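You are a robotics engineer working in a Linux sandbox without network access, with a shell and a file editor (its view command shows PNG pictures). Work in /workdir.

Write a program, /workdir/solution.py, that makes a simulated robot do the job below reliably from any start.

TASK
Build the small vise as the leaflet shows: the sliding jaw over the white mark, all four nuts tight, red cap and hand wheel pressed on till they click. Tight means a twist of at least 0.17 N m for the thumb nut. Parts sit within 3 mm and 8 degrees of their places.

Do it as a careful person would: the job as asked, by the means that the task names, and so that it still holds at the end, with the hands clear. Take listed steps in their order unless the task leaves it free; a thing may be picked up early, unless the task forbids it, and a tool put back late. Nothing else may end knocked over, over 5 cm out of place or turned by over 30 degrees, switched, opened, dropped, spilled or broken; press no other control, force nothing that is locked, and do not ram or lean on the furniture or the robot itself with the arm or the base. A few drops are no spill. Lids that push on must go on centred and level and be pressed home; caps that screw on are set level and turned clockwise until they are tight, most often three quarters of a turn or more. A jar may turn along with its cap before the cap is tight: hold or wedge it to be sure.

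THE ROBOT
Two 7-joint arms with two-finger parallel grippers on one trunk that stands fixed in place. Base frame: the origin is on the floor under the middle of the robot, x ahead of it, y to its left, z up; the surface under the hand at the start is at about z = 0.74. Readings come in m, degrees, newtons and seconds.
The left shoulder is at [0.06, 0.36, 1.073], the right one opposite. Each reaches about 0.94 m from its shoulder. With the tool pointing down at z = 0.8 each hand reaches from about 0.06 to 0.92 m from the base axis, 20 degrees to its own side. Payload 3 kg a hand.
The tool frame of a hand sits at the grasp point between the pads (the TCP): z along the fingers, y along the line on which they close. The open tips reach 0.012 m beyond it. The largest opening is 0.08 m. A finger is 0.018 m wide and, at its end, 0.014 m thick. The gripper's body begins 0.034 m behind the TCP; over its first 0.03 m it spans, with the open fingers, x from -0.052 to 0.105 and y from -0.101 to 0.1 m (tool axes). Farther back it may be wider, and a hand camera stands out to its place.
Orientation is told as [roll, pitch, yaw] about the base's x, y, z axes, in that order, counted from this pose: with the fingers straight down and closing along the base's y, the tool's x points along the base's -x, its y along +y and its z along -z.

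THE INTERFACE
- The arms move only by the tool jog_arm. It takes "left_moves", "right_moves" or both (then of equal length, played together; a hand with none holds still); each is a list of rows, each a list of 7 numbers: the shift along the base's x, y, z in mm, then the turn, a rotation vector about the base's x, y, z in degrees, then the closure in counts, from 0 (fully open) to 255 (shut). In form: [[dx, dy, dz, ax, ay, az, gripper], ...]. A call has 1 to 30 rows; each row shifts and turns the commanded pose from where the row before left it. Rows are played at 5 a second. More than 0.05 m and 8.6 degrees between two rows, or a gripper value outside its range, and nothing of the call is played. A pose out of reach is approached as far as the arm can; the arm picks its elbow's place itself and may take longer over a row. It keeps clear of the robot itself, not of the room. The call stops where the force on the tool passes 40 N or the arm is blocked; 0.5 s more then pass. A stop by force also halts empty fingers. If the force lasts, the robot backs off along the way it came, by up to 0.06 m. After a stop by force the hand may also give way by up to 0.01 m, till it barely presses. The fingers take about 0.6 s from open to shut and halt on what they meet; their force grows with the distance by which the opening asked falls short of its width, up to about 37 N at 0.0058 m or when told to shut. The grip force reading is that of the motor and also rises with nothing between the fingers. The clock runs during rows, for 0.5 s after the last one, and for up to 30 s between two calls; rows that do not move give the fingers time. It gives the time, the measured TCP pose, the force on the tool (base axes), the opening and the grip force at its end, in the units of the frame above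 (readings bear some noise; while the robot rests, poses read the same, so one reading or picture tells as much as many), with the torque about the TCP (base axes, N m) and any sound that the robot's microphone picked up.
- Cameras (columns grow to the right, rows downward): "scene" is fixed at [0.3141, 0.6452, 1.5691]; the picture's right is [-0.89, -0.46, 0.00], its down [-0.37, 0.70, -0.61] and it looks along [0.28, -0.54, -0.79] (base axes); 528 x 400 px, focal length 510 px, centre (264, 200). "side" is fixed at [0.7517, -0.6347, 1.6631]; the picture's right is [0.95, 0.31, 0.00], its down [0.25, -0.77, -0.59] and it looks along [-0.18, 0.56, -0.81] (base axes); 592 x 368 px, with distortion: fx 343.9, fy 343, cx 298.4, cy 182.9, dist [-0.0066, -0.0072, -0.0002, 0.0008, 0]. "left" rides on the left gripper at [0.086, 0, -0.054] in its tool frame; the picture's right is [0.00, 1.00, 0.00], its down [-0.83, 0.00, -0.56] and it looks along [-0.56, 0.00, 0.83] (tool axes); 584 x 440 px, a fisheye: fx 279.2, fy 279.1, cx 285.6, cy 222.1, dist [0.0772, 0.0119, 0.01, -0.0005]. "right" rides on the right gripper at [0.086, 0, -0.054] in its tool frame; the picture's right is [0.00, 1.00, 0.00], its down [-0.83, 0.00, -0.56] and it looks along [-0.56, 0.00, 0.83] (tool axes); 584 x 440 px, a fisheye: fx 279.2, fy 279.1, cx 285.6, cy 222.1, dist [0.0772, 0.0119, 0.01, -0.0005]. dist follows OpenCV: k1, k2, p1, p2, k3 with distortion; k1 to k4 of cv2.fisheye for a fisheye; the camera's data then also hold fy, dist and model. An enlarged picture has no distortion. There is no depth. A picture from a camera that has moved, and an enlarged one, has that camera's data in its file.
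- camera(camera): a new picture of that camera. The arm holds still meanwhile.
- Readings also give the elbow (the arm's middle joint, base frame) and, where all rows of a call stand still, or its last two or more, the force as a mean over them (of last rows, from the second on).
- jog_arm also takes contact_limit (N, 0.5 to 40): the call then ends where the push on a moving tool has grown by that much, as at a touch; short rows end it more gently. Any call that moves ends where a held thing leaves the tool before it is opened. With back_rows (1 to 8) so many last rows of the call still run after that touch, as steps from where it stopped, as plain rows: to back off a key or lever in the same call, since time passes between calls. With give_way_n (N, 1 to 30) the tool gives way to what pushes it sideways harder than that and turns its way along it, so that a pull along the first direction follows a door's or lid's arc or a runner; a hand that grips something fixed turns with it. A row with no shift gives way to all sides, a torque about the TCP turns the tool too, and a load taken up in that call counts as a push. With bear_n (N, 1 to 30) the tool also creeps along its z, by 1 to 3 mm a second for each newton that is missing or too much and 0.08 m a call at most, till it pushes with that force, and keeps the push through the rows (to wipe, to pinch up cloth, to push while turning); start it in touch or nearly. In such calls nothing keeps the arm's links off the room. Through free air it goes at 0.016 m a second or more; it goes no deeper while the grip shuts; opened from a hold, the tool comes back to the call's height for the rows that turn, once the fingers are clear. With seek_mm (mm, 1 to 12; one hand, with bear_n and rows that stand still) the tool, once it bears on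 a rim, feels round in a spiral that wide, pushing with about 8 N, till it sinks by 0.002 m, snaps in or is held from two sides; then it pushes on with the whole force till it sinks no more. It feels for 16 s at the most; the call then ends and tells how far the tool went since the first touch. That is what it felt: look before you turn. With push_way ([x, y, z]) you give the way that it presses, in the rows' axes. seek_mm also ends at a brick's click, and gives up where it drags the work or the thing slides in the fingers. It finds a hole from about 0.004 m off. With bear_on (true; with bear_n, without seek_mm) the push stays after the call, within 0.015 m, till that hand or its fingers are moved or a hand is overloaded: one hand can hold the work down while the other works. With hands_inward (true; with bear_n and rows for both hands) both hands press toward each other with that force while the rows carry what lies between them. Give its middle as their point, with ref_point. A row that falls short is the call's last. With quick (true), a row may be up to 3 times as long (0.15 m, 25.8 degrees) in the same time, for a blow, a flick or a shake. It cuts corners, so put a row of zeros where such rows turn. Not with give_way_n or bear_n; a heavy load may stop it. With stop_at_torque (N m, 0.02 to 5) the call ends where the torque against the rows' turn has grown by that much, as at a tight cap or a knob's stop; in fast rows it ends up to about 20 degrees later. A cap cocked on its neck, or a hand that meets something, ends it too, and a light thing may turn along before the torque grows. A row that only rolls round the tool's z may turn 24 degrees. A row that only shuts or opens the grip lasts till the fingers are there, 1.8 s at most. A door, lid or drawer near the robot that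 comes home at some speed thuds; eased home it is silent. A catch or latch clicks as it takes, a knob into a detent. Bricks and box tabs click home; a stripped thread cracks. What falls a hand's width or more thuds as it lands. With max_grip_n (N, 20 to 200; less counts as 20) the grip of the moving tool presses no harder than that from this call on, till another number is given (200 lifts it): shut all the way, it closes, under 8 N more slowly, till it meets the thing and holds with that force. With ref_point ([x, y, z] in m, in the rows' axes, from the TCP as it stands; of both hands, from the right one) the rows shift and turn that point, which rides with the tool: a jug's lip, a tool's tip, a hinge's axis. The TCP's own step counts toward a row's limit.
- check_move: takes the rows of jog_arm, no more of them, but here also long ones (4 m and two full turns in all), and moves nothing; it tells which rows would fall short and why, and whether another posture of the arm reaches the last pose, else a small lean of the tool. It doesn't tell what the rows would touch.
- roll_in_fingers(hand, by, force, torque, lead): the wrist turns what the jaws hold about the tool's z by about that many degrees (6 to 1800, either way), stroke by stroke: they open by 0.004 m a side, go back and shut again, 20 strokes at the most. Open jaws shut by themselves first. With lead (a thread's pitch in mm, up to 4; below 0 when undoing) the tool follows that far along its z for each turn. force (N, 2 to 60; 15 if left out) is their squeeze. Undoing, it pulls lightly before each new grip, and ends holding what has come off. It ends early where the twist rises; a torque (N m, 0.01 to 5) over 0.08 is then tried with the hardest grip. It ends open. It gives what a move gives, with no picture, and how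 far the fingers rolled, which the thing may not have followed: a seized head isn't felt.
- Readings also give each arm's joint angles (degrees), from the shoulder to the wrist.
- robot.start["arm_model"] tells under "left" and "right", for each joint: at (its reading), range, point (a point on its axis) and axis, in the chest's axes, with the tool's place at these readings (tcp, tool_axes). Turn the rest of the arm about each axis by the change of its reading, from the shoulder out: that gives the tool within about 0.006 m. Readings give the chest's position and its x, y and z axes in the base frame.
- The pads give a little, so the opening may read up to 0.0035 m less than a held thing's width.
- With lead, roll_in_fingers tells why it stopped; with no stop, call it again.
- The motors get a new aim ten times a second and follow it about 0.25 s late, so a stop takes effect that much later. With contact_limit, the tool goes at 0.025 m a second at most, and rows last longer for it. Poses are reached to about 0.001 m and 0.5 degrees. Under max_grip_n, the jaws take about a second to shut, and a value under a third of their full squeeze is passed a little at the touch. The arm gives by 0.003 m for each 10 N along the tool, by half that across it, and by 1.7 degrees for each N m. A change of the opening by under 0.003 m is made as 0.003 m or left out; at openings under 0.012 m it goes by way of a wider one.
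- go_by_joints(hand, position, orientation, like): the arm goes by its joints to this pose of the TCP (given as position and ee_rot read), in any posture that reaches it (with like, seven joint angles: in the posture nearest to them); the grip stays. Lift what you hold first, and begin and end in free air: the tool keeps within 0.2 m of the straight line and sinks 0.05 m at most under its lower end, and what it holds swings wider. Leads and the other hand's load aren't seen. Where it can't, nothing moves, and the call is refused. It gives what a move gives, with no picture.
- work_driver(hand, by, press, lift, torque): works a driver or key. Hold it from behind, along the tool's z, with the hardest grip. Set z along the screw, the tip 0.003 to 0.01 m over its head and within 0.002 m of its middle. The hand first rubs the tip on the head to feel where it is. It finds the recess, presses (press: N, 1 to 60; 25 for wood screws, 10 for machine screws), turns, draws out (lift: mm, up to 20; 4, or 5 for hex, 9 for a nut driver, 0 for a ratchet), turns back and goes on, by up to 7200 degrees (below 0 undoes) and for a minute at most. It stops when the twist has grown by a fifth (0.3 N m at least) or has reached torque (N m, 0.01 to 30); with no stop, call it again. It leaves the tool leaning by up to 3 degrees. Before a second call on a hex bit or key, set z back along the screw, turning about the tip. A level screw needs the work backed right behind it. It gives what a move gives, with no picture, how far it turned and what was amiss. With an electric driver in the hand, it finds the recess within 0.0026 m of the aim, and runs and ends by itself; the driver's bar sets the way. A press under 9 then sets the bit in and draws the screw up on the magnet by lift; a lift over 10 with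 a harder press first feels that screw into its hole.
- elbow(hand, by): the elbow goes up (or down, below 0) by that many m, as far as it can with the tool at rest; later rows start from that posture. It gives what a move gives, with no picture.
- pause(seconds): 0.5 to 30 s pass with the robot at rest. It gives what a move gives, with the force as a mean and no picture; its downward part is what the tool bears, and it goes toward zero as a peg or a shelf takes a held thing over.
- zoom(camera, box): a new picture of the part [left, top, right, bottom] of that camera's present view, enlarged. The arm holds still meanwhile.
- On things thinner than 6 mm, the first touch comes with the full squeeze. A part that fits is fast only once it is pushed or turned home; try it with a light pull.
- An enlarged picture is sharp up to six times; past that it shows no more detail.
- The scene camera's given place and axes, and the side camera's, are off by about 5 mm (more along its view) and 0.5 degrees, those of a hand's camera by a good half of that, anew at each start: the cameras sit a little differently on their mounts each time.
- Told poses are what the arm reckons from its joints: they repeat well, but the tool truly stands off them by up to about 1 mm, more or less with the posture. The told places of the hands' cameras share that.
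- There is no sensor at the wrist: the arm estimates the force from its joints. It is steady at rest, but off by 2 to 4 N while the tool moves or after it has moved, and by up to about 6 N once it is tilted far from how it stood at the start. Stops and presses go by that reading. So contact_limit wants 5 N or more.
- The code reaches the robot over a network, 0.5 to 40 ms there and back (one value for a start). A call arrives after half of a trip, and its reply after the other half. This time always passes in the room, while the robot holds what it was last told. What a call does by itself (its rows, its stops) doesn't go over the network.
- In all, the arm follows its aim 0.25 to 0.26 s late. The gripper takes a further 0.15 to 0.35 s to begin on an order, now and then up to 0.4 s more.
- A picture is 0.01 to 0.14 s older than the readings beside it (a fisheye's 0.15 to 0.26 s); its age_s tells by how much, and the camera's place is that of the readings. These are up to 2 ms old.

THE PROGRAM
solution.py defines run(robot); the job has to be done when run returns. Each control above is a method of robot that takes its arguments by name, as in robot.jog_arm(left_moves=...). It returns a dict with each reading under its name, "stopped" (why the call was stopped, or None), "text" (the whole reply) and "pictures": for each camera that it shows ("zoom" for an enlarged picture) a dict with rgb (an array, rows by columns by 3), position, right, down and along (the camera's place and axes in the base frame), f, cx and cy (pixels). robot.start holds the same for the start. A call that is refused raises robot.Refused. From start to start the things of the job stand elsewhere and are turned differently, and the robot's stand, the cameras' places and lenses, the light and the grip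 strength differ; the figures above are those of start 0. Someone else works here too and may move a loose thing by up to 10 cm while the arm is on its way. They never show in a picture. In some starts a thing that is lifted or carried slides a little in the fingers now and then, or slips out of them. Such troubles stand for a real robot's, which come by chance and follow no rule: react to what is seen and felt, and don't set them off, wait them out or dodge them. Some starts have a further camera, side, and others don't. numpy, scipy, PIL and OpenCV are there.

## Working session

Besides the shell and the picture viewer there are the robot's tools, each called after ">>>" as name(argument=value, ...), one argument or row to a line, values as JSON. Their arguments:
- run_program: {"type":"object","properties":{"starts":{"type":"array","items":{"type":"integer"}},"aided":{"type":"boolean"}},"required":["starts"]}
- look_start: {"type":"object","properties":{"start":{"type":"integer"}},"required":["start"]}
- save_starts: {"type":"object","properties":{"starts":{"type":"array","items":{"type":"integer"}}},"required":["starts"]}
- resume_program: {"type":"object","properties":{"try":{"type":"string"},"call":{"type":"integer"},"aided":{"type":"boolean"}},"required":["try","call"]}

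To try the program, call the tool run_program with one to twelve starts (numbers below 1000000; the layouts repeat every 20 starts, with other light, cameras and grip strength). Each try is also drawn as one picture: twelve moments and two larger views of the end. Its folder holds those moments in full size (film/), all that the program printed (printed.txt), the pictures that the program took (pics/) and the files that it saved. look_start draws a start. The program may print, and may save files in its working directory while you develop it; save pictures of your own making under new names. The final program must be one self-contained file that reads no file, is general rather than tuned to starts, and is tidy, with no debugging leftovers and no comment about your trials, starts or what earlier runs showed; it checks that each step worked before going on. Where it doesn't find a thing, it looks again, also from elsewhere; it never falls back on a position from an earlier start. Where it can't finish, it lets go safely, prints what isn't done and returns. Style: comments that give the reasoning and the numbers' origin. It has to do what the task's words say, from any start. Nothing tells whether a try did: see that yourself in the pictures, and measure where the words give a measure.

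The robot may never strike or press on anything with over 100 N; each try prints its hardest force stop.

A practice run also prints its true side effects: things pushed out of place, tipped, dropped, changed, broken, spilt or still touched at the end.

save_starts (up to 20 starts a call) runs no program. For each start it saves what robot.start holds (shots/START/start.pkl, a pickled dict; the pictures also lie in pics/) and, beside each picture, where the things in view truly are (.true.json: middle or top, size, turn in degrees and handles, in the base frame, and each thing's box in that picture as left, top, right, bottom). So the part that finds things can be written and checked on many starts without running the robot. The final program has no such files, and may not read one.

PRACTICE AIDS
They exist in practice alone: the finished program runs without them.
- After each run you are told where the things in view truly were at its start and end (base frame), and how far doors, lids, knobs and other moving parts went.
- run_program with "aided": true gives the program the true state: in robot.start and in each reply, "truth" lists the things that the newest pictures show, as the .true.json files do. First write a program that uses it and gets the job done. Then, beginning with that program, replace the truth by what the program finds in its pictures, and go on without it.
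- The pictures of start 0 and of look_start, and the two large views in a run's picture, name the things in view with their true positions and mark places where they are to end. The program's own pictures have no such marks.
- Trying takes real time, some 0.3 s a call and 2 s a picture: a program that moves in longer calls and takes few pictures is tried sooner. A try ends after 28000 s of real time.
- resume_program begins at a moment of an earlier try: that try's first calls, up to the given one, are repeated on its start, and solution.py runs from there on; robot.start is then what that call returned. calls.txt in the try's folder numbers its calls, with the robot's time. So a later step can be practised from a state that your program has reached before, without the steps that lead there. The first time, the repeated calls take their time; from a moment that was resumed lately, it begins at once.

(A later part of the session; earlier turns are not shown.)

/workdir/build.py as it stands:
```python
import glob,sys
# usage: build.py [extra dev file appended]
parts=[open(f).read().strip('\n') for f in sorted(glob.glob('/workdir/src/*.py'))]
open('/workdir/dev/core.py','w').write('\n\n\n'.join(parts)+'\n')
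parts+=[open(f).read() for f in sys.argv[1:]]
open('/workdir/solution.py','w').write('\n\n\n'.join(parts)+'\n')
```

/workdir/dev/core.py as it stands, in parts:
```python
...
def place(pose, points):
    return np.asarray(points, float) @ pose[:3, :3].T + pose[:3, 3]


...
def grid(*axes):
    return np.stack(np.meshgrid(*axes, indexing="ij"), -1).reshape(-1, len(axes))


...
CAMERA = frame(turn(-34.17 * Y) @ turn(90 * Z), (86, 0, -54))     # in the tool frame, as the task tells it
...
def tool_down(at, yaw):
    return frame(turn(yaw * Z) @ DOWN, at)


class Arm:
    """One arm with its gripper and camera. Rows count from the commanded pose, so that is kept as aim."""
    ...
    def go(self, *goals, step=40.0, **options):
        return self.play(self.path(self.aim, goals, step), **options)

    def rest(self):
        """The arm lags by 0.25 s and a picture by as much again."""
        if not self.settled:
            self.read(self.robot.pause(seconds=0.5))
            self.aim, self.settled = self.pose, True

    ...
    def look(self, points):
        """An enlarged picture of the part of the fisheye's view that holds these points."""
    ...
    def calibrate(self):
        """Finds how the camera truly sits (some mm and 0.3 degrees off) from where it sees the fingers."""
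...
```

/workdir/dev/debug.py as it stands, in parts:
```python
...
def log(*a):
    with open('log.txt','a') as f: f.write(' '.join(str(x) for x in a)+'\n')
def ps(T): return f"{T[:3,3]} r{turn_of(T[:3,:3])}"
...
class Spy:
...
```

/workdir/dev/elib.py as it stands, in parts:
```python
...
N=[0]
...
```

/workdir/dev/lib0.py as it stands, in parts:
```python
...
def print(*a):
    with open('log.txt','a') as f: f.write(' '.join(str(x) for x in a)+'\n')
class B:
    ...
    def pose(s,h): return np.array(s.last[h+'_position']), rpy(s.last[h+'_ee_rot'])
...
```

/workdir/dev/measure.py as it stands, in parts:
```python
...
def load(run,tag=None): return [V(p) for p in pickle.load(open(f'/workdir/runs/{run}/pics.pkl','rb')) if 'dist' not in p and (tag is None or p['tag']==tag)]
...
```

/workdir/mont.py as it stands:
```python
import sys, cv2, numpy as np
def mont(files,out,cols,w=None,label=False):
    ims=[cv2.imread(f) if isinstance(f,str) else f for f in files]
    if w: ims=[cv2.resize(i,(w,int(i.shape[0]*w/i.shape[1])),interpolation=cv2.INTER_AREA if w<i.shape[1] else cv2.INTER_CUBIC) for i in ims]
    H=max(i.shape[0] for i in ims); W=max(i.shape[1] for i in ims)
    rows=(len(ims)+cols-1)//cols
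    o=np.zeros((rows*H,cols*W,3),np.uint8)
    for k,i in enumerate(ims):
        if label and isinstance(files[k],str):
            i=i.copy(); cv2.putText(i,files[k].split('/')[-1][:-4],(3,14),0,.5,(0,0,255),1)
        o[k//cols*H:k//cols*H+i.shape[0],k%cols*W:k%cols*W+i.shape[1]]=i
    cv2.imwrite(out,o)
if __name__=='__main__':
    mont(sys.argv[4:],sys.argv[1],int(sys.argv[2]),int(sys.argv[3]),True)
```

>>> resume_program(
  try="014_start11",
  call=312,
  aided=true,
)

```text
start 11: the program ran to its end; ended at 941 s after 125 calls; force stops 0; side effects: none; picture: runs/015_start11/film.png
truly, at the start (base frame, m): blue vise bed middle [0.505, 0.042, 0.779], turned -25.0 degrees; vise spindle middle [0.534, 0.309, 0.77], turned -180.0 degrees; bronze saddle middle [0.633, 0.287, 0.773], turned -26.0 degrees; fixed jaw middle [0.349, 0.415, 0.771], turned 6.0 degrees; sliding jaw middle [0.364, 0.301, 0.771], turned -90.0 degrees; spindle keep middle [0.363, 0.201, 0.763], turned 162.0 degrees; copper jaw face middle [0.387, 0.348, 0.768], turned -96.0 degrees; copper jaw face middle [0.414, 0.409, 0.768], turned 62.0 degrees; thumb nut middle [0.508, -0.197, 0.763], turned 32.0 degrees; thumb nut middle [0.441, -0.237, 0.763], turned 168.0 degrees; thumb nut middle [0.375, -0.29, 0.763], turned 109.0 degrees; thumb nut middle [0.484, -0.291, 0.763], turned 11.0 degrees; retaining cap middle [0.313, -0.216, 0.747], turned 14.0 degrees; hand wheel middle [0.579, -0.303, 0.774], turned -90.0 degrees; fittings board middle [0.511, -0.244, 0.748], turned -104.0 degrees; jaw board middle [0.434, 0.308, 0.754], turned -90.0 degrees
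truly, at the end (base frame, m): blue vise bed middle [0.497, 0.043, 0.779], turned -26.0 degrees; vise spindle middle [0.519, 0.032, 0.775], turned -116.0 degrees; bronze saddle middle [0.519, 0.033, 0.789], turned -26.0 degrees; fixed jaw middle [0.427, 0.077, 0.797], turned -26.0 degrees; sliding jaw middle [0.516, 0.034, 0.797], turned -25.0 degrees; spindle keep middle [0.571, 0.006, 0.789], turned -27.0 degrees; copper jaw face middle [0.445, 0.068, 0.8], turned -26.0 degrees; copper jaw face middle [0.493, 0.042, 0.813], turned 153.0 degrees; thumb nut middle [0.433, 0.103, 0.819], turned 20.0 degrees; thumb nut middle [0.583, 0.03, 0.803], turned 149.0 degrees; thumb nut middle [0.375, -0.29, 0.763], turned 109.0 degrees; thumb nut middle [0.484, -0.291, 0.763], turned 11.0 degrees; retaining cap middle [0.519, 0.033, 0.819], turned 13.0 degrees; hand wheel middle [0.615, -0.014, 0.775], turned 64.0 degrees; blue work t-shirt middle [0.523, -0.503, 0.792], its own corners (two of the hem, then the upper outer ends) [[0.442, -0.486, 0.742], [0.465, -0.484, 0.741], [0.446, -0.54, 0.763], [0.439, -0.515, 0.741]], the middle of its top edge [0.551, -0.511, 0.841], 11% lying open; yellow polishing cloth middle [0.529, 0.537, 0.759], its own corners [[0.665, 0.52, 0.741], [0.541, 0.496, 0.741], [0.42, 0.611, 0.741], [0.503, 0.481, 0.742]], 21% lying open
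```

```bash
cd /workdir; cat runs/015_start11/log.txt | cut -c1-330; python mont.py pics/m.png 4 480 runs/015_start11/d*.jpg
```

```text
strain [0.04 0.04]
reach True [0.05 0.02 0.01]
face seen [ 0.27 -0.15  0.61] r[-0.04  0.09 -0.2 ] 0.59
at grasp n 7 pos [386.3 348.1 783.7] err [0. 0. 0.] [0. 0. 0.] F [ 0.8 -0.9  1.3] T [ 0.1   0.07 -0.12] gap 26.7 
gripped n 9 pos [386.3 348.1 783.7] err [0. 0. 0.] [0. 0. 0.] F [ 0.9 -0.8  1.2] T [ 0.1   0.05 -0.1 ] gap 11.6 
lifted n 11 pos [386.2 347.8 818.2] err [0. 0. 0.] [0. 0. 0.] F [ 0.7 -1.8 -1.9] T [ 0.11  0.17 -0.27] gap 11.6 
reach True [0.03 0.01 0.01]
jaw moved [ 0.45 -0.48  0.71] r[ 0.21 -0.02  0.07] 0.67 in hand [-0.41  0.09 -0.17] r[ 0.35 -0.39 -0.2 ] 0.48 rel [-0.5   1.61 43.22] r[ 0.21 -0.21 -0.05]
near n 17 pos [449.   65.8 842.6] err [0. 0. 0.] [0. 0. 0.] F [ 1.6 -0.3  0.2] T [ 0.05 -0.01 -0.08] gap 11.6 
jaw moved [ 0.23 -0.03  0.23] r[ 0.13  0.03 -0.06] 0.69 in hand [-0.33  0.04  0.24] r[ 0.69 -0.2   0.02] 0.43 rel [ 0.07  0.83 26.28] r[ 0.28 -0.93 -0.01]
nudged n 20 pos [449.4  65.1 841.4] err [0. 0. 0.] [0. 0. 0.] F [1.1 2.2 0.8] T [-0.27  0.08 -0.16] gap 11.6 
  off [ 0.25 -0.02 25.18]
down n 22 pos [449.2  65.  827.2] err [0. 0. 0.] [0. 0. 0.] F [ 1.8 -0.1  0.6] T [ 0.01  0.05 -0.06] gap 11.6 
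  off [ 0.05 -0.12 10.98]
open n 24 pos [449.2  65.  827.2] err [0. 0. 0.] [0. 0. 0.] F [1.3 0.7 2.1] T [-0.04 -0.03  0.  ] gap 19.7 
placed [ 0.23 -0.99  0.96] r[ 0.05  0.22 -0.01] 0.62 [{'name': 'copper jaw face', 'centre': [0.45, 0.066, 0.8], 'size': [0.012, 0.056, 0.024], 'yaw': -25.0, 'tilt': 0, 'foot_top_z': [0.788, 0.812]}, {'name': 'copper jaw face', 'centre': [0.414, 0.409, 0.768], 'size': [0.012, 0.056, 0.024], 'yaw': 62.0, 'tilt': 0, 'foot_top_z': [
strain [ inf  inf 0.02 0.03]
reach True [0.01 0.01 0.02]
face seen [-0.33 -0.05  0.42] r[ 0.23 -0.06 -0.02] 0.55
at grasp n 36 pos [432.5 399.  783.1] err [0. 0. 0.] [0. 0. 0.] F [2.1 1.9 1.4] T [-0.31  0.13 -0.22] gap 25.8 
gripped n 38 pos [432.5 399.  783.1] err [0. 0. 0.] [0. 0. 0.] F [2.2 2.  1.2] T [-0.31  0.11 -0.23] gap 11.6 
lifted n 40 pos [432.5 398.1 818.5] err [0. 0. 0.] [0. 0. 0.] F [ 0.7  0.2 -1.9] T [-0.05 -0.06 -0.3 ] gap 11.6 
reach True [0.09 0.   0.  ]
jaw moved [ 0.27 -0.07  0.37] r[0.01 0.01 0.19] 0.77 in hand [-1.27  0.16  0.52] r[-0.63 -1.44 -0.07] 0.59 rel [ 0.01 -2.3  42.24] r[-1.68 -0.56 -0.4 ]
near n 46 pos [508.3  61.1 842.4] err [0. 0. 0.] [0. 0. 0.] F [ 1.   1.  -0.1] T [-0.09  0.1  -0.25] gap 11.6 
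jaw moved [ 0.55 -0.07 -0.14] r[-0.03 -0.03 -0.06] 0.7 in hand [ 0.96 -0.13 -0.68] r[0.98 0.88 0.48] 0.43 rel [-0.71  1.52 27.4 ] r[ 0.93  0.86 -0.49]
nudged n 49 pos [508.8  62.2 841.8] err [0. 0. 0.] [0. 0. 0.] F [ 2.9  0.3 -0.6] T [ 0.    0.29 -0.1 ] gap 11.6 
  off [ 0.47 -0.02 26.37]
   # 50 jog_arm stopped in row 6 (left hand): the force on the tool changed by as much as was asked; the commanded pose now lies on the row's line, as far along as the tool got  
down n 51 pos [508.2  62.6 837. ] err [0. 0. 0.] [0. 0. 0.] F [ 1.4  0.5 -1.6] T [-0.19  0.23 -0.12] gap 11.6 
  off [-0.13  0.38 21.57]
   # 52 jog_arm the left tool went since the first touch: [0.0004, 0.001, -0.0095] | stopped in row 5 (left hand): it sank and bears again, or is held from two sides; the commanded pose is now the measured one  
seek n 52 pos [508.9  63.8 825. ] err [0. 0. 0.] [0. 0. 0.] F [1.8 0.1 0. ] T [-0.13  0.15 -0.06] gap 11.6 stopped in row 5 (left hand): it sank and bears again, or is held from two sides; the commanded pose is now the measured one
  off [0.57 1.58 9.57]
open n 54 pos [508.9  63.7 825. ] err [0. 0. 0.] [0. 0. 0.] F [1.8 0.5 0. ] T [-0.16  0.16 -0.06] gap 19.7 
placed [ 0.99  2.72 12.4 ] r[ 0.19 -1.03 -0.59] 0.24 [{'name': 'copper jaw face', 'centre': [0.45, 0.066, 0.8], 'size': [0.012, 0.056, 0.024], 'yaw': -25.0, 'tilt': 0, 'foot_top_z': [0.788, 0.812]}, {'name': 'copper jaw face', 'centre': [0.498, 0.04, 0.813], 'size': [0.012, 0.056, 0.024], 'yaw': 155.0, 'tilt': 34, 'foot_top_z': 
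real 70.9353621006012 872.2
[0.01 0.08] [[  -0.24   -0.97    0.    577.55]
 [  -0.97    0.24    0.   -308.82]
 [   0.      0.     -1.    774.  ]
 [   0.      0.      0.      1.  ]]
reach True [0.01 0.   0.  ]
wheel seen [0.05 0.86 0.85] r[-0.54  0.38  0.  ] 0.52
at grasp n 68 pos [ 578.3 -310.1  775.1] err [0. 0. 0.] [0. 0. 0.] F [-2.   0.3  1.6] T [ 0.15 -0.11  0.1 ] gap 71.6 
gripped n 70 pos [ 578.4 -310.2  774.9] err [0. 0. 0.] [0. 0. 0.] F [-2.1  0.4  2.3] T [ 0.05 -0.13 -0.04] gap 52.8 
lifted n 72 pos [ 577.8 -309.7  809.4] err [0. 0. 0.] [0. 0. 0.] F [-1.3 -1.3  0.2] T [ 0.19 -0.25 -0.01] gap 52.8 
reach True [0.63 0.06 0.07]
wheel bed moved [-0.63 -0.    0.12] r[-0.   -0.02 -0.05] 0.0 in hand [ 0.11 -0.04 -0.78] r[ 0.   -0.67 -0.17] 0.64 rel [ 0.4   1.59 30.48] r[0.81 0.14 0.13]
near n 79 pos [641.1 -21.8 775. ] err [0. 0. 0.] [0. 0. 0.] F [0.1 0.3 0.1] T [ 0.07 -0.04 -0.09] gap 52.8 
wheel bed moved [0. 0. 0.] r[-0.  0. -0.] 0.08 in hand [ 0.08  0.01 -0.07] r[ 0.   -0.11 -0.06] 0.66 rel [ 0.36 -0.18 21.96] r[ 0.02  0.19 -0.17]
  off [21.14  0.05 -0.38]
  off [19.64 -0.76 -0.28] F [-0.6  -0.61 -0.5 ] [ 0.2  -0.06 -0.01] 52.8
  off [17.74 -0.21  0.53] F [2.41 1.23 0.39] [0.   0.06 0.04] 52.8
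  off [15.41 -0.19  0.83] F [-1.11  0.03  1.1 ] [0.19 0.09 0.07] 52.8
  off [13.89 -0.23  0.44] F [1.68 2.1  3.1 ] [ 0.09  0.18 -0.16] 52.8
  off [11.51 -0.34  0.74] F [0.77 1.9  0.7 ] [ 0.05  0.15 -0.05] 52.8
  off [ 9.36 -0.45  0.95] F [1.22 1.66 1.1 ] [0.19 0.12 0.04] 52.8
  off [ 8.87 -0.35  0.65] F [4.57 3.   1.39] [0.24 0.18 0.04] 52.8
  off [ 8.87 -0.57  0.95] F [7.26 1.93 1.48] [0.23 0.18 0.08] 52.8
  off [ 8.78 -0.62  1.05] F [11.53  4.13  0.07] [0.23 0.2  0.07] 52.8
  off [ 8.69 -0.66  1.15] F [15.79  4.45 -0.94] [0.23 0.19 0.09] 52.8
   # 104 pause heard: snap  
  off [ 7.76 -0.32  1.05] F [16.95  7.64 -2.24] [0.13 0.09 0.11] 52.8
  off [ 7.76 -0.32  1.15] F [21.41  8.5  -3.25] [0.18 0.14 0.09] 52.8
  off [ 7.15 -1.15  1.55] F [22.76  8.68 -2.05] [ 0.07 -0.12 -0.02] 52.8
  off [ 6.59 -2.07  1.55] F [26.85  6.5  -2.56] [0.12 0.05 0.03] 52.8
  off [ 6.22 -2.46  1.56] F [29.8   6.32 -3.77] [0.09 0.07 0.08] 52.8
  off [ 3.68 -3.64  1.46] F [27.8   3.52 -0.87] [ 0.08  0.29 -0.16] 52.8
  off [ 1.74 -4.21  1.47] F [29.28  2.45 -1.67] [ 0.16  0.26 -0.27] 52.8
  off [ 1.74 -4.21  1.47] F [33.33  3.   -2.48] [ 0.17  0.27 -0.25] 52.8
bed [-5.22 -2.11  0.24] r[ 0.01 -0.05 -0.57] 0.4805928218828794 wheel [111.59  -0.01  39.91] r[69.4  69.29 69.17] 0.15638595013020312 [{'name': 'blue vise bed', 'centre': [0.497, 0.043, 0.779], 'size': [0.2, 0.084, 0.079], 'yaw': -26.0, 'tilt': 0, 'foot_top_z': [0.74, 0.819]}, {'name': 'hand wheel', 'centre': [0.615, -0.014, 0.7
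real 280.43008184432983 940.6
```

View /workdir/pics/m.png

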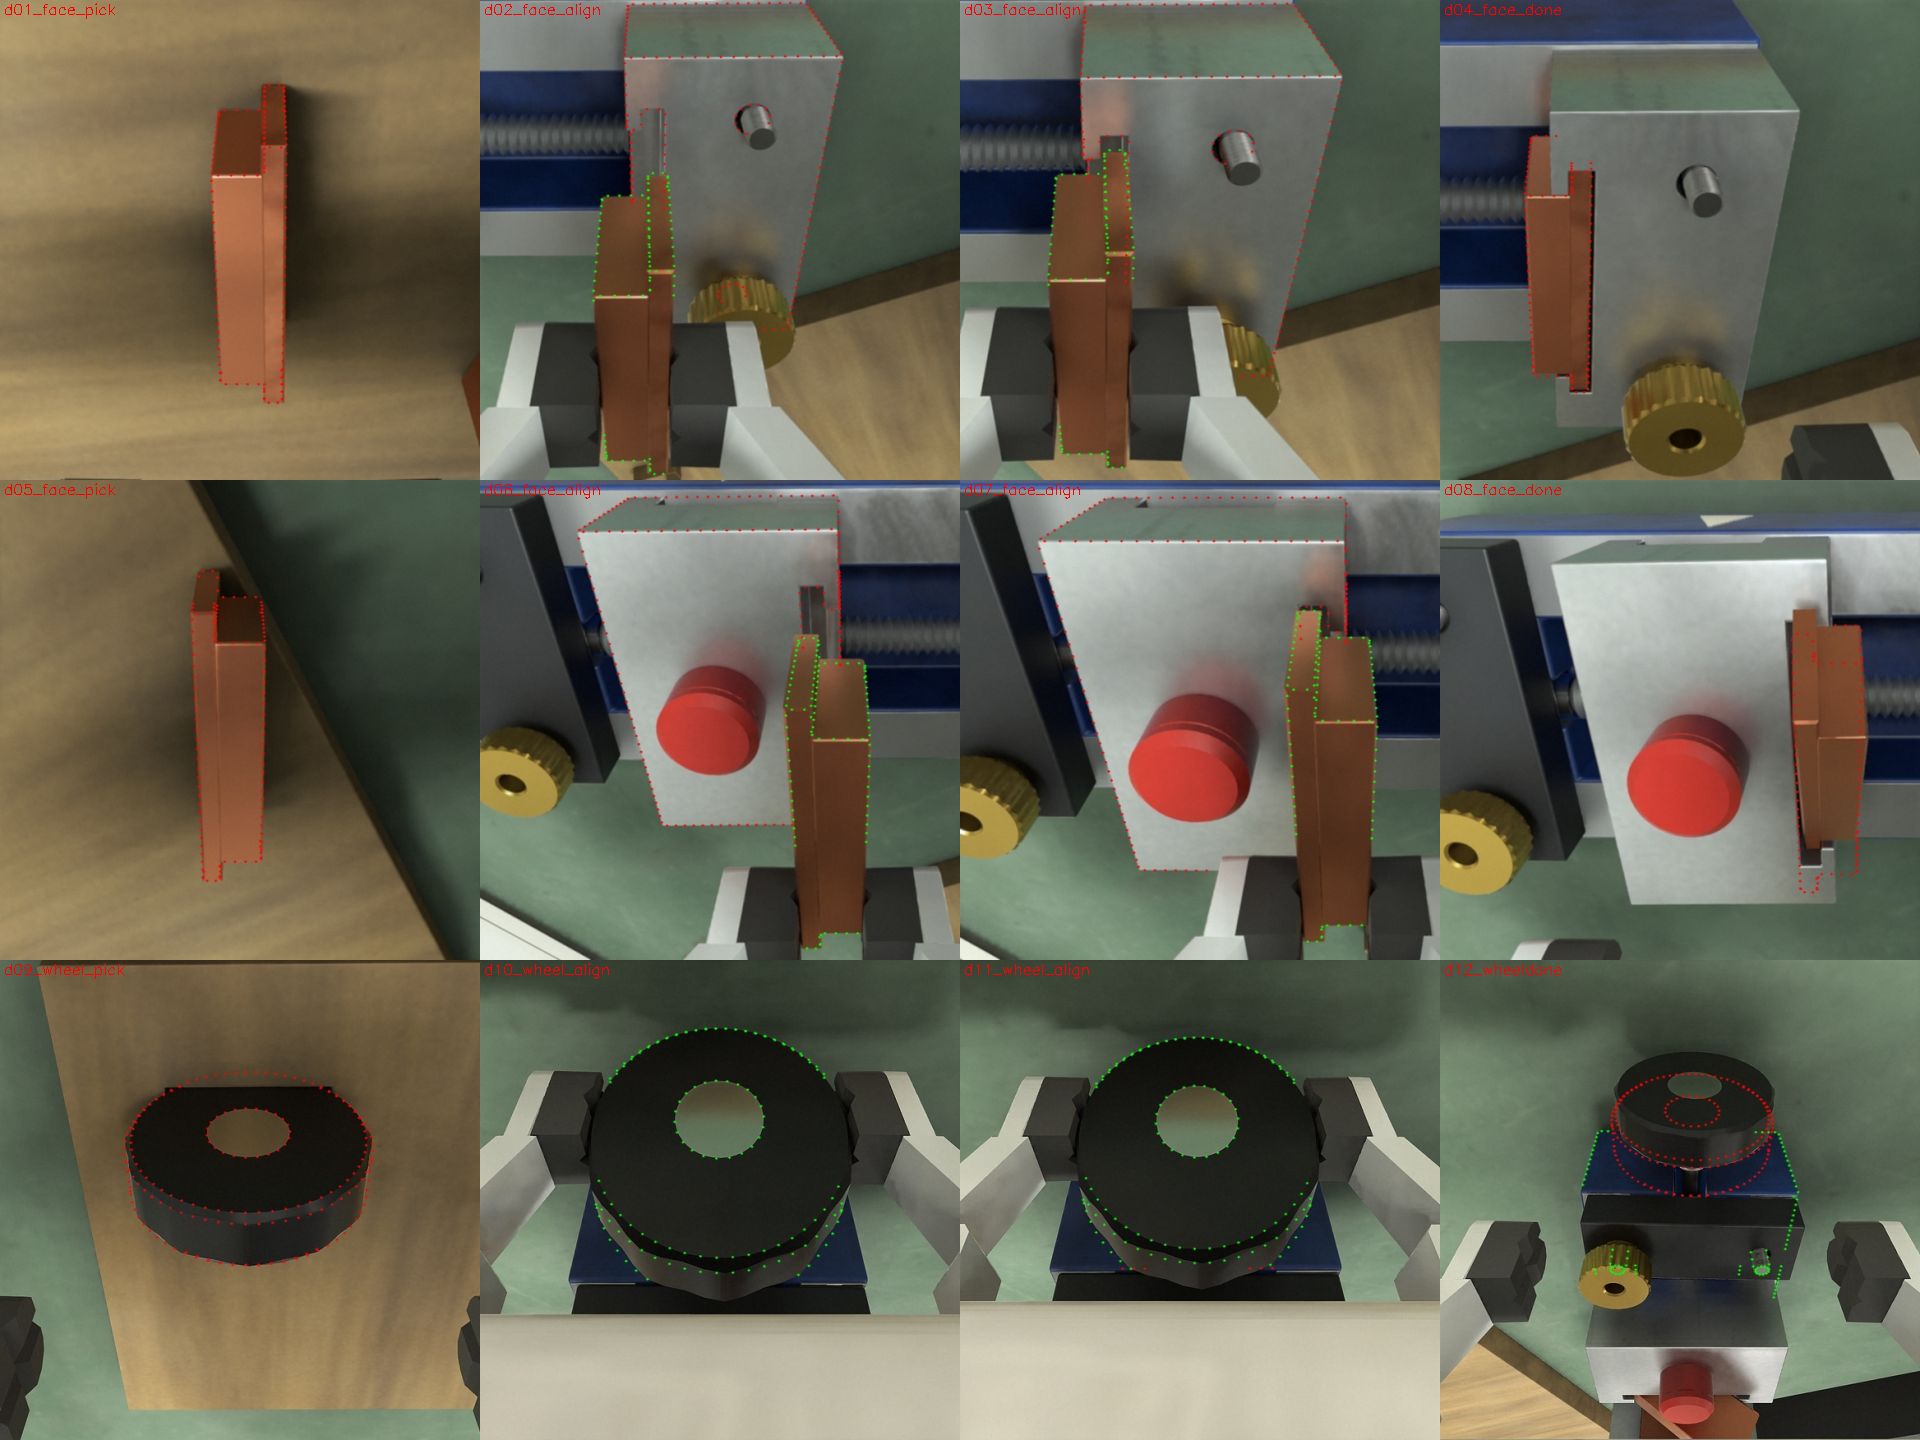

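```bash
cd /workdir
python - <<'E'
import json,glob
ab={'blue vise bed':'bed','vise spindle':'sp','bronze saddle':'sad','fixed jaw':'fix','sliding jaw':'sli','spindle keep':'keep','copper jaw face':'face','thumb nut':'nut','retaining cap':'cap','hand wheel':'wh','fittings board':'FB','jaw board':'JB'}
for s in range(20):
    th={}
    for f in glob.glob(f'shots/{s}/pics/*.true.json'):
        for t in json.load(open(f))['things']: th[(t['name'],tuple(t['centre']))]=t
    o=[]
    for t in sorted(th.values(),key=lambda t:list(ab).index(t['name']) if t['name'] in ab else 99):
        if t['name'] in ab:
            n=ab[t['name']]; c=[round(1000*v) for v in t['centre']]
            o.append(f"{n}({c[0]},{c[1]}"+(f",y{t['yaw']:.0f}" if n in('bed','FB','JB') else '')+(f",T{t['tilt']}" if t['tilt'] and n not in('sp','wh') else '')+")")
    print(s,' '.join(o))
E
```

```text
0 bed(665,-23,y142) sp(683,205) sad(743,272,T26) fix(485,320) sli(473,223) keep(493,108) face(560,183) face(588,114) nut(563,-269) nut(640,-439,T90) nut(489,-283) nut(552,-317) cap(554,-383) wh(632,-379) FB(548,-346,y-84) JB(583,211,y-93)
1 bed(561,15,y-139) sp(620,311) sad(525,317) fix(460,425) sli(450,307) keep(449,229) face(546,371) face(688,303) nut(399,-144) nut(606,-312) nut(616,-132,T45) nut(567,-136,T46) cap(658,-176) wh(618,-272) JB(520,313,y-91)
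2 bed(648,-28,y-10) sp(707,228) sad(619,242) fix(503,349) sli(538,249) keep(482,189) face(658,335) face(596,360) nut(656,-179,T67) nut(445,-214,T45) nut(567,-322) nut(591,-278) cap(716,-196) wh(668,-314) FB(585,-279,y-86) JB(608,245,y-99)
3 bed(694,-97,y-137) sp(730,215) sad(676,147) fix(520,325) sli(526,205) keep(560,130) face(784,205) face(656,286) nut(756,-301) nut(618,-378) nut(527,-356) nut(673,-237) cap(686,-425) wh(721,-389) FB(649,-334,y-100) JB(630,215,y-90)
4 bed(472,-30,y-81) sp(569,275) sad(480,298) fix(421,361) sli(388,265) keep(405,179) face(509,371) face(489,242) nut(613,-208,T45) nut(335,-322,T90) nut(489,-236) nut(412,-321) cap(578,-258) wh(555,-330) JB(469,268,y-86)
5 bed(456,65,y25) sp(507,324) sad(438,263) fix(366,400) sli(338,303) keep(354,201) face(437,339) face(583,373) nut(453,-106,T180) nut(293,-304,T180) nut(449,-259) nut(349,-243) cap(506,-327) wh(537,-270) JB(407,316,y-85)
6 bed(547,-201,y-165) sp(575,116) sad(632,126,T25) fix(409,205) sli(405,118) keep(342,17,T24) face(513,230) face(501,184) nut(604,-335,T21) nut(487,-305,T180) nut(393,-465) nut(351,-394) cap(479,-404) wh(568,-472) FB(490,-429,y-92) JB(475,121,y-93)
7 bed(623,-134,y74) sp(681,122) sad(631,85) fix(439,206,T20) sli(512,104) keep(552,24) face(584,220) face(605,127) nut(701,-374) nut(417,-454,T180) nut(546,-349) nut(692,-531,T44) cap(516,-410) wh(660,-471) JB(581,116,y-86)
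8 bed(537,-119,y6) sp(577,106) sad(519,30) fix(334,220,T32) sli(409,88) keep(635,65) face(482,209) face(330,23,T90) nut(442,-480) nut(357,-492) nut(369,-390,T44) nut(479,-559,T180) cap(542,-405) wh(577,-487) FB(502,-437,y-97) JB(477,111,y-93)
9 bed(580,-145,y-139) sp(628,162) sad(562,121) fix(387,265,T18) sli(420,153) keep(412,62) face(551,231) face(678,157,T90) nut(653,-315) nut(543,-477,T44) nut(535,-430) nut(610,-509,T180) cap(569,-315) wh(612,-428) FB(537,-378,y-97) JB(528,159,y-88)
10 bed(535,30,y-14) sp(580,315) sad(633,394) fix(393,422) sli(426,300) keep(335,219) face(514,340) face(523,288) nut(573,-274) nut(648,-274,T180) nut(506,-224) nut(605,-186,T20) cap(395,-232) wh(568,-321) JB(480,315,y-90)
11 bed(505,42,y-25) sp(534,309) sad(633,287) fix(349,415) sli(364,301) keep(363,201) face(387,348) face(414,409) nut(508,-197) nut(441,-237) nut(375,-290) nut(484,-291) cap(313,-216) wh(579,-303) FB(511,-244,y-104) JB(434,308,y-90)
12 bed(510,-81,y-143) sp(618,213) sad(571,148) fix(411,313) sli(677,234) keep(446,132) face(520,294) face(419,233) nut(550,-274) nut(502,-377) nut(670,-296,T44) nut(400,-364,T44) cap(419,-427) wh(615,-370) FB(535,-329,y-90)
13 bed(645,-20,y-162) sp(658,256) sad(614,227) fix(466,313) sli(490,232) keep(539,152) face(686,352) face(572,357) nut(532,-304) nut(493,-194,T46) nut(438,-337,T44) nut(681,-281) cap(539,-214) wh(653,-341) FB(576,-295,y-94) JB(559,246,y-84)
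14 bed(716,-13,y9) sp(769,262) sad(648,193) fix(555,370) sli(594,271) keep(568,181) face(688,379) face(827,220) nut(588,-312) nut(572,-369) nut(684,-304) nut(677,-370) cap(616,-259) wh(755,-316) FB(668,-296,y-76) JB(669,266,y-92)
15 bed(643,1,y7) sp(681,298) sad(585,205) fix(552,378) sli(511,295) keep(482,204) face(621,271) face(731,256) nut(629,-356,T180) nut(695,-327) nut(677,-148) nut(611,-134,T90) cap(455,-246) wh(659,-271) FB(576,-236,y-86) JB(581,300,y-91)
16 bed(645,-138,y126) sp(727,167) sad(787,97) fix(519,256) sli(557,157) keep(559,79) face(652,265) face(660,149) nut(517,-442,T90) nut(672,-350) nut(597,-281) nut(774,-477,T90) cap(677,-423) wh(736,-419) FB(656,-379,y-89) JB(627,165,y-89)
17 bed(493,10,y-45) sp(543,265) sad(403,155) fix(320,341) sli(373,259) keep(320,180) face(451,332) face(455,250) nut(365,-264) nut(307,-238,T45) nut(449,-252) nut(554,-221) cap(339,-428,T90) wh(515,-333) JB(443,266,y-90)
18 bed(565,-17,y-130) sp(643,267) sad(567,206) fix(470,373) sli(485,260) keep(476,176) face(567,375) face(574,317) nut(716,-227,T45) nut(528,-338) nut(556,-182) nut(443,-341,T44) cap(631,-184,T86) wh(660,-321) FB(580,-280,y-90) JB(543,264,y-88)
19 bed(623,-28,y-49) sp(675,215) sad(608,189) fix(500,345) sli(508,247) keep(450,182) face(622,338) face(604,241) nut(554,-378) nut(676,-191,T44) nut(581,-243) nut(462,-355) cap(482,-204) wh(652,-327) JB(578,238,y-103)
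```

```bash
cd /workdir; python mont.py pics/m.png 4 480 $(for s in $(seq 0 19); do echo shots/$s/pics/000_scene.png; done)
```

```text
(no output)
```

View /workdir/pics/m.png

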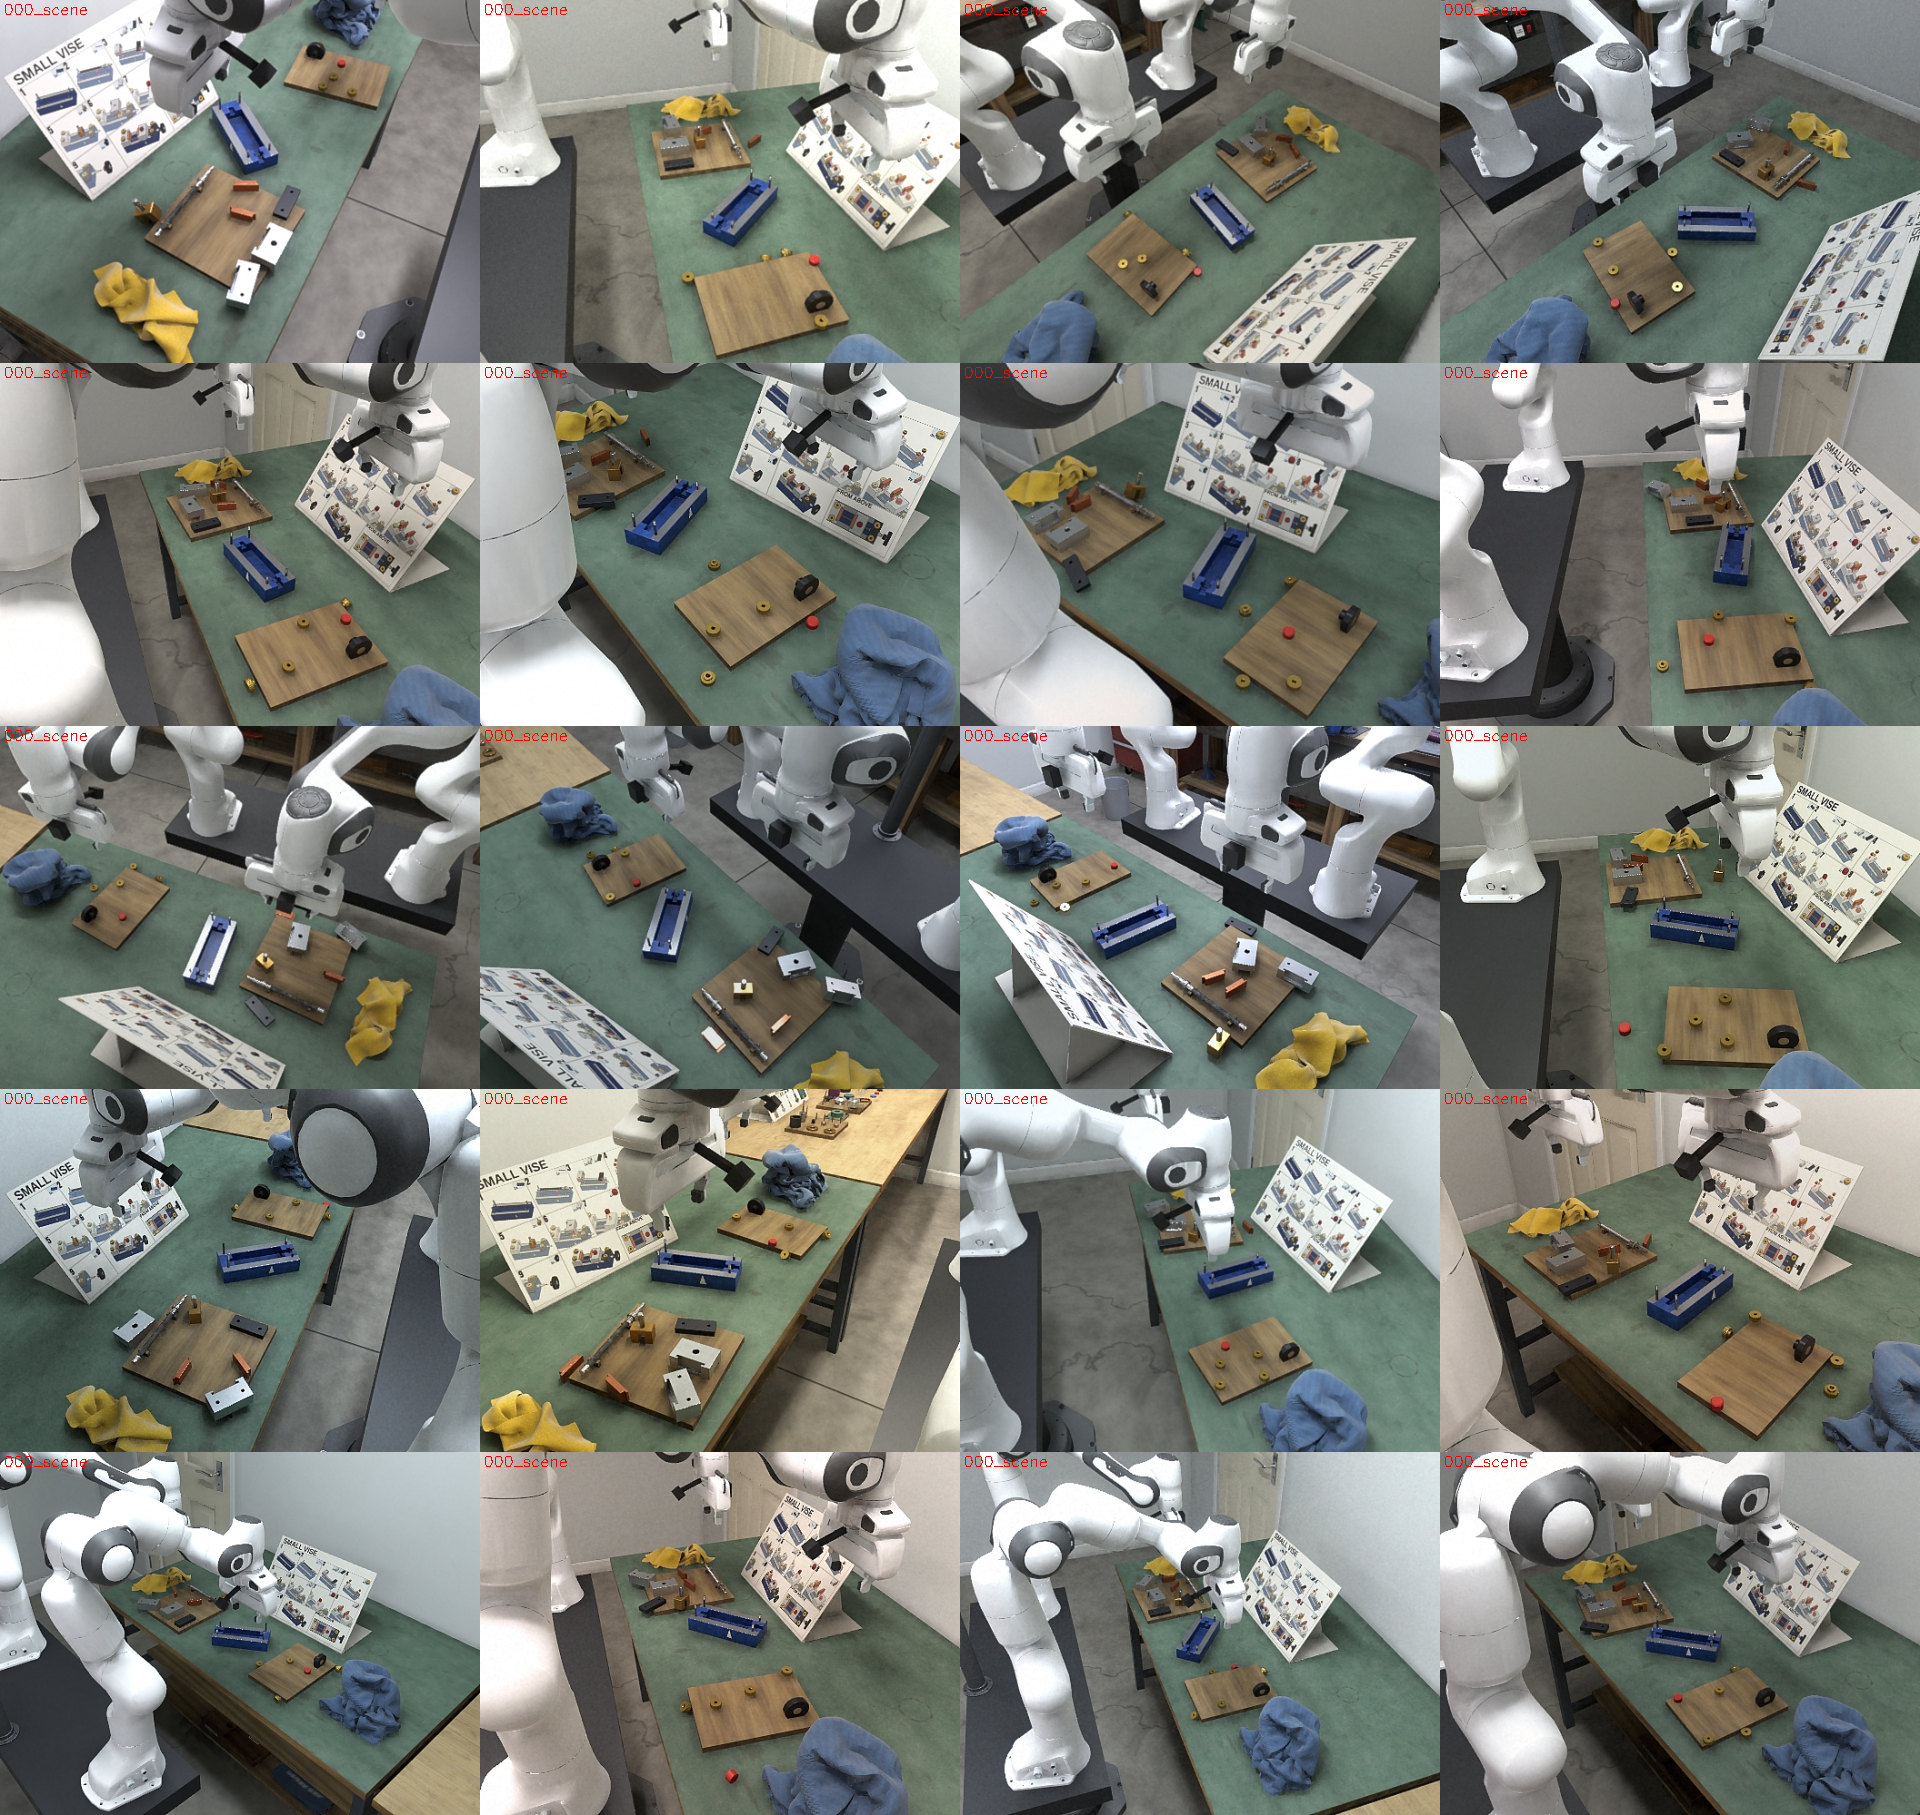

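```bash
cd /workdir; cat > dev/e6.py <<'E'
def run(robot):
    r=Spy(robot); arms=[Arm(r,'left'),Arm(r,'right')]; out=dict(views=[],cal=[],truth={})
    def keep():
        for t in r.truth or []: out['truth'][(t['name'],tuple(t['centre']))]=t
    keep()
    for a in arms:
        a.go(tool_down((420,520*a.sign,1100),0)); log('park',a.stopped)
    for a in arms:
        a.rest(); v=a.look(place(a.pose,grid((-15,15),(-50,50),(-20,15))))
        s=a.calibrate(); log('cal',s,ps(inv(CAMERA)@a.camera)); out['cal'].append(dict(rgb=v.rgb,f=v.f,centre=v.centre,camera=a.camera,gap=a.gap,share=s))
        for k,at in enumerate(((420,520*a.sign,1100),(420,150*a.sign,1080),(640,330*a.sign,1060))):
            a.go(tool_down(at,0)); a.rest(); log('at',a.pose[:3,3],a.stopped)
            for u in (-165,0,165):
                for w in (90,250):
                    rep=r.zoom(camera=a.side,box=[292+u-90,w-90,292+u+90,w+90]); p=rep['pictures']['zoom']; keep()
                    out['views'].append(dict(side=a.side,k=k,rgb=p['rgb'],f=p['f'],cx=p['cx'],cy=p['cy'],tool=a.pose,camera=a.camera,gap=a.gap,told=np.c_[p['right'],p['down'],p['along'],1000*np.array(p['position'])]))
        a.go(tool_down((420,520*a.sign,1100),0))
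    out['start']={k:v for k,v in robot.start.items() if k not in('pictures','truth')}
    _pk.dump(out,open('survey.pkl','wb')); log('real',_tm.time()-r.t0,r.time,_tm.time())
E
python build.py dev/debug.py dev/e6.py; df -h /workdir | tail -1
```

```text
/dev/vda        252G  1.8G   80G   3% /
```

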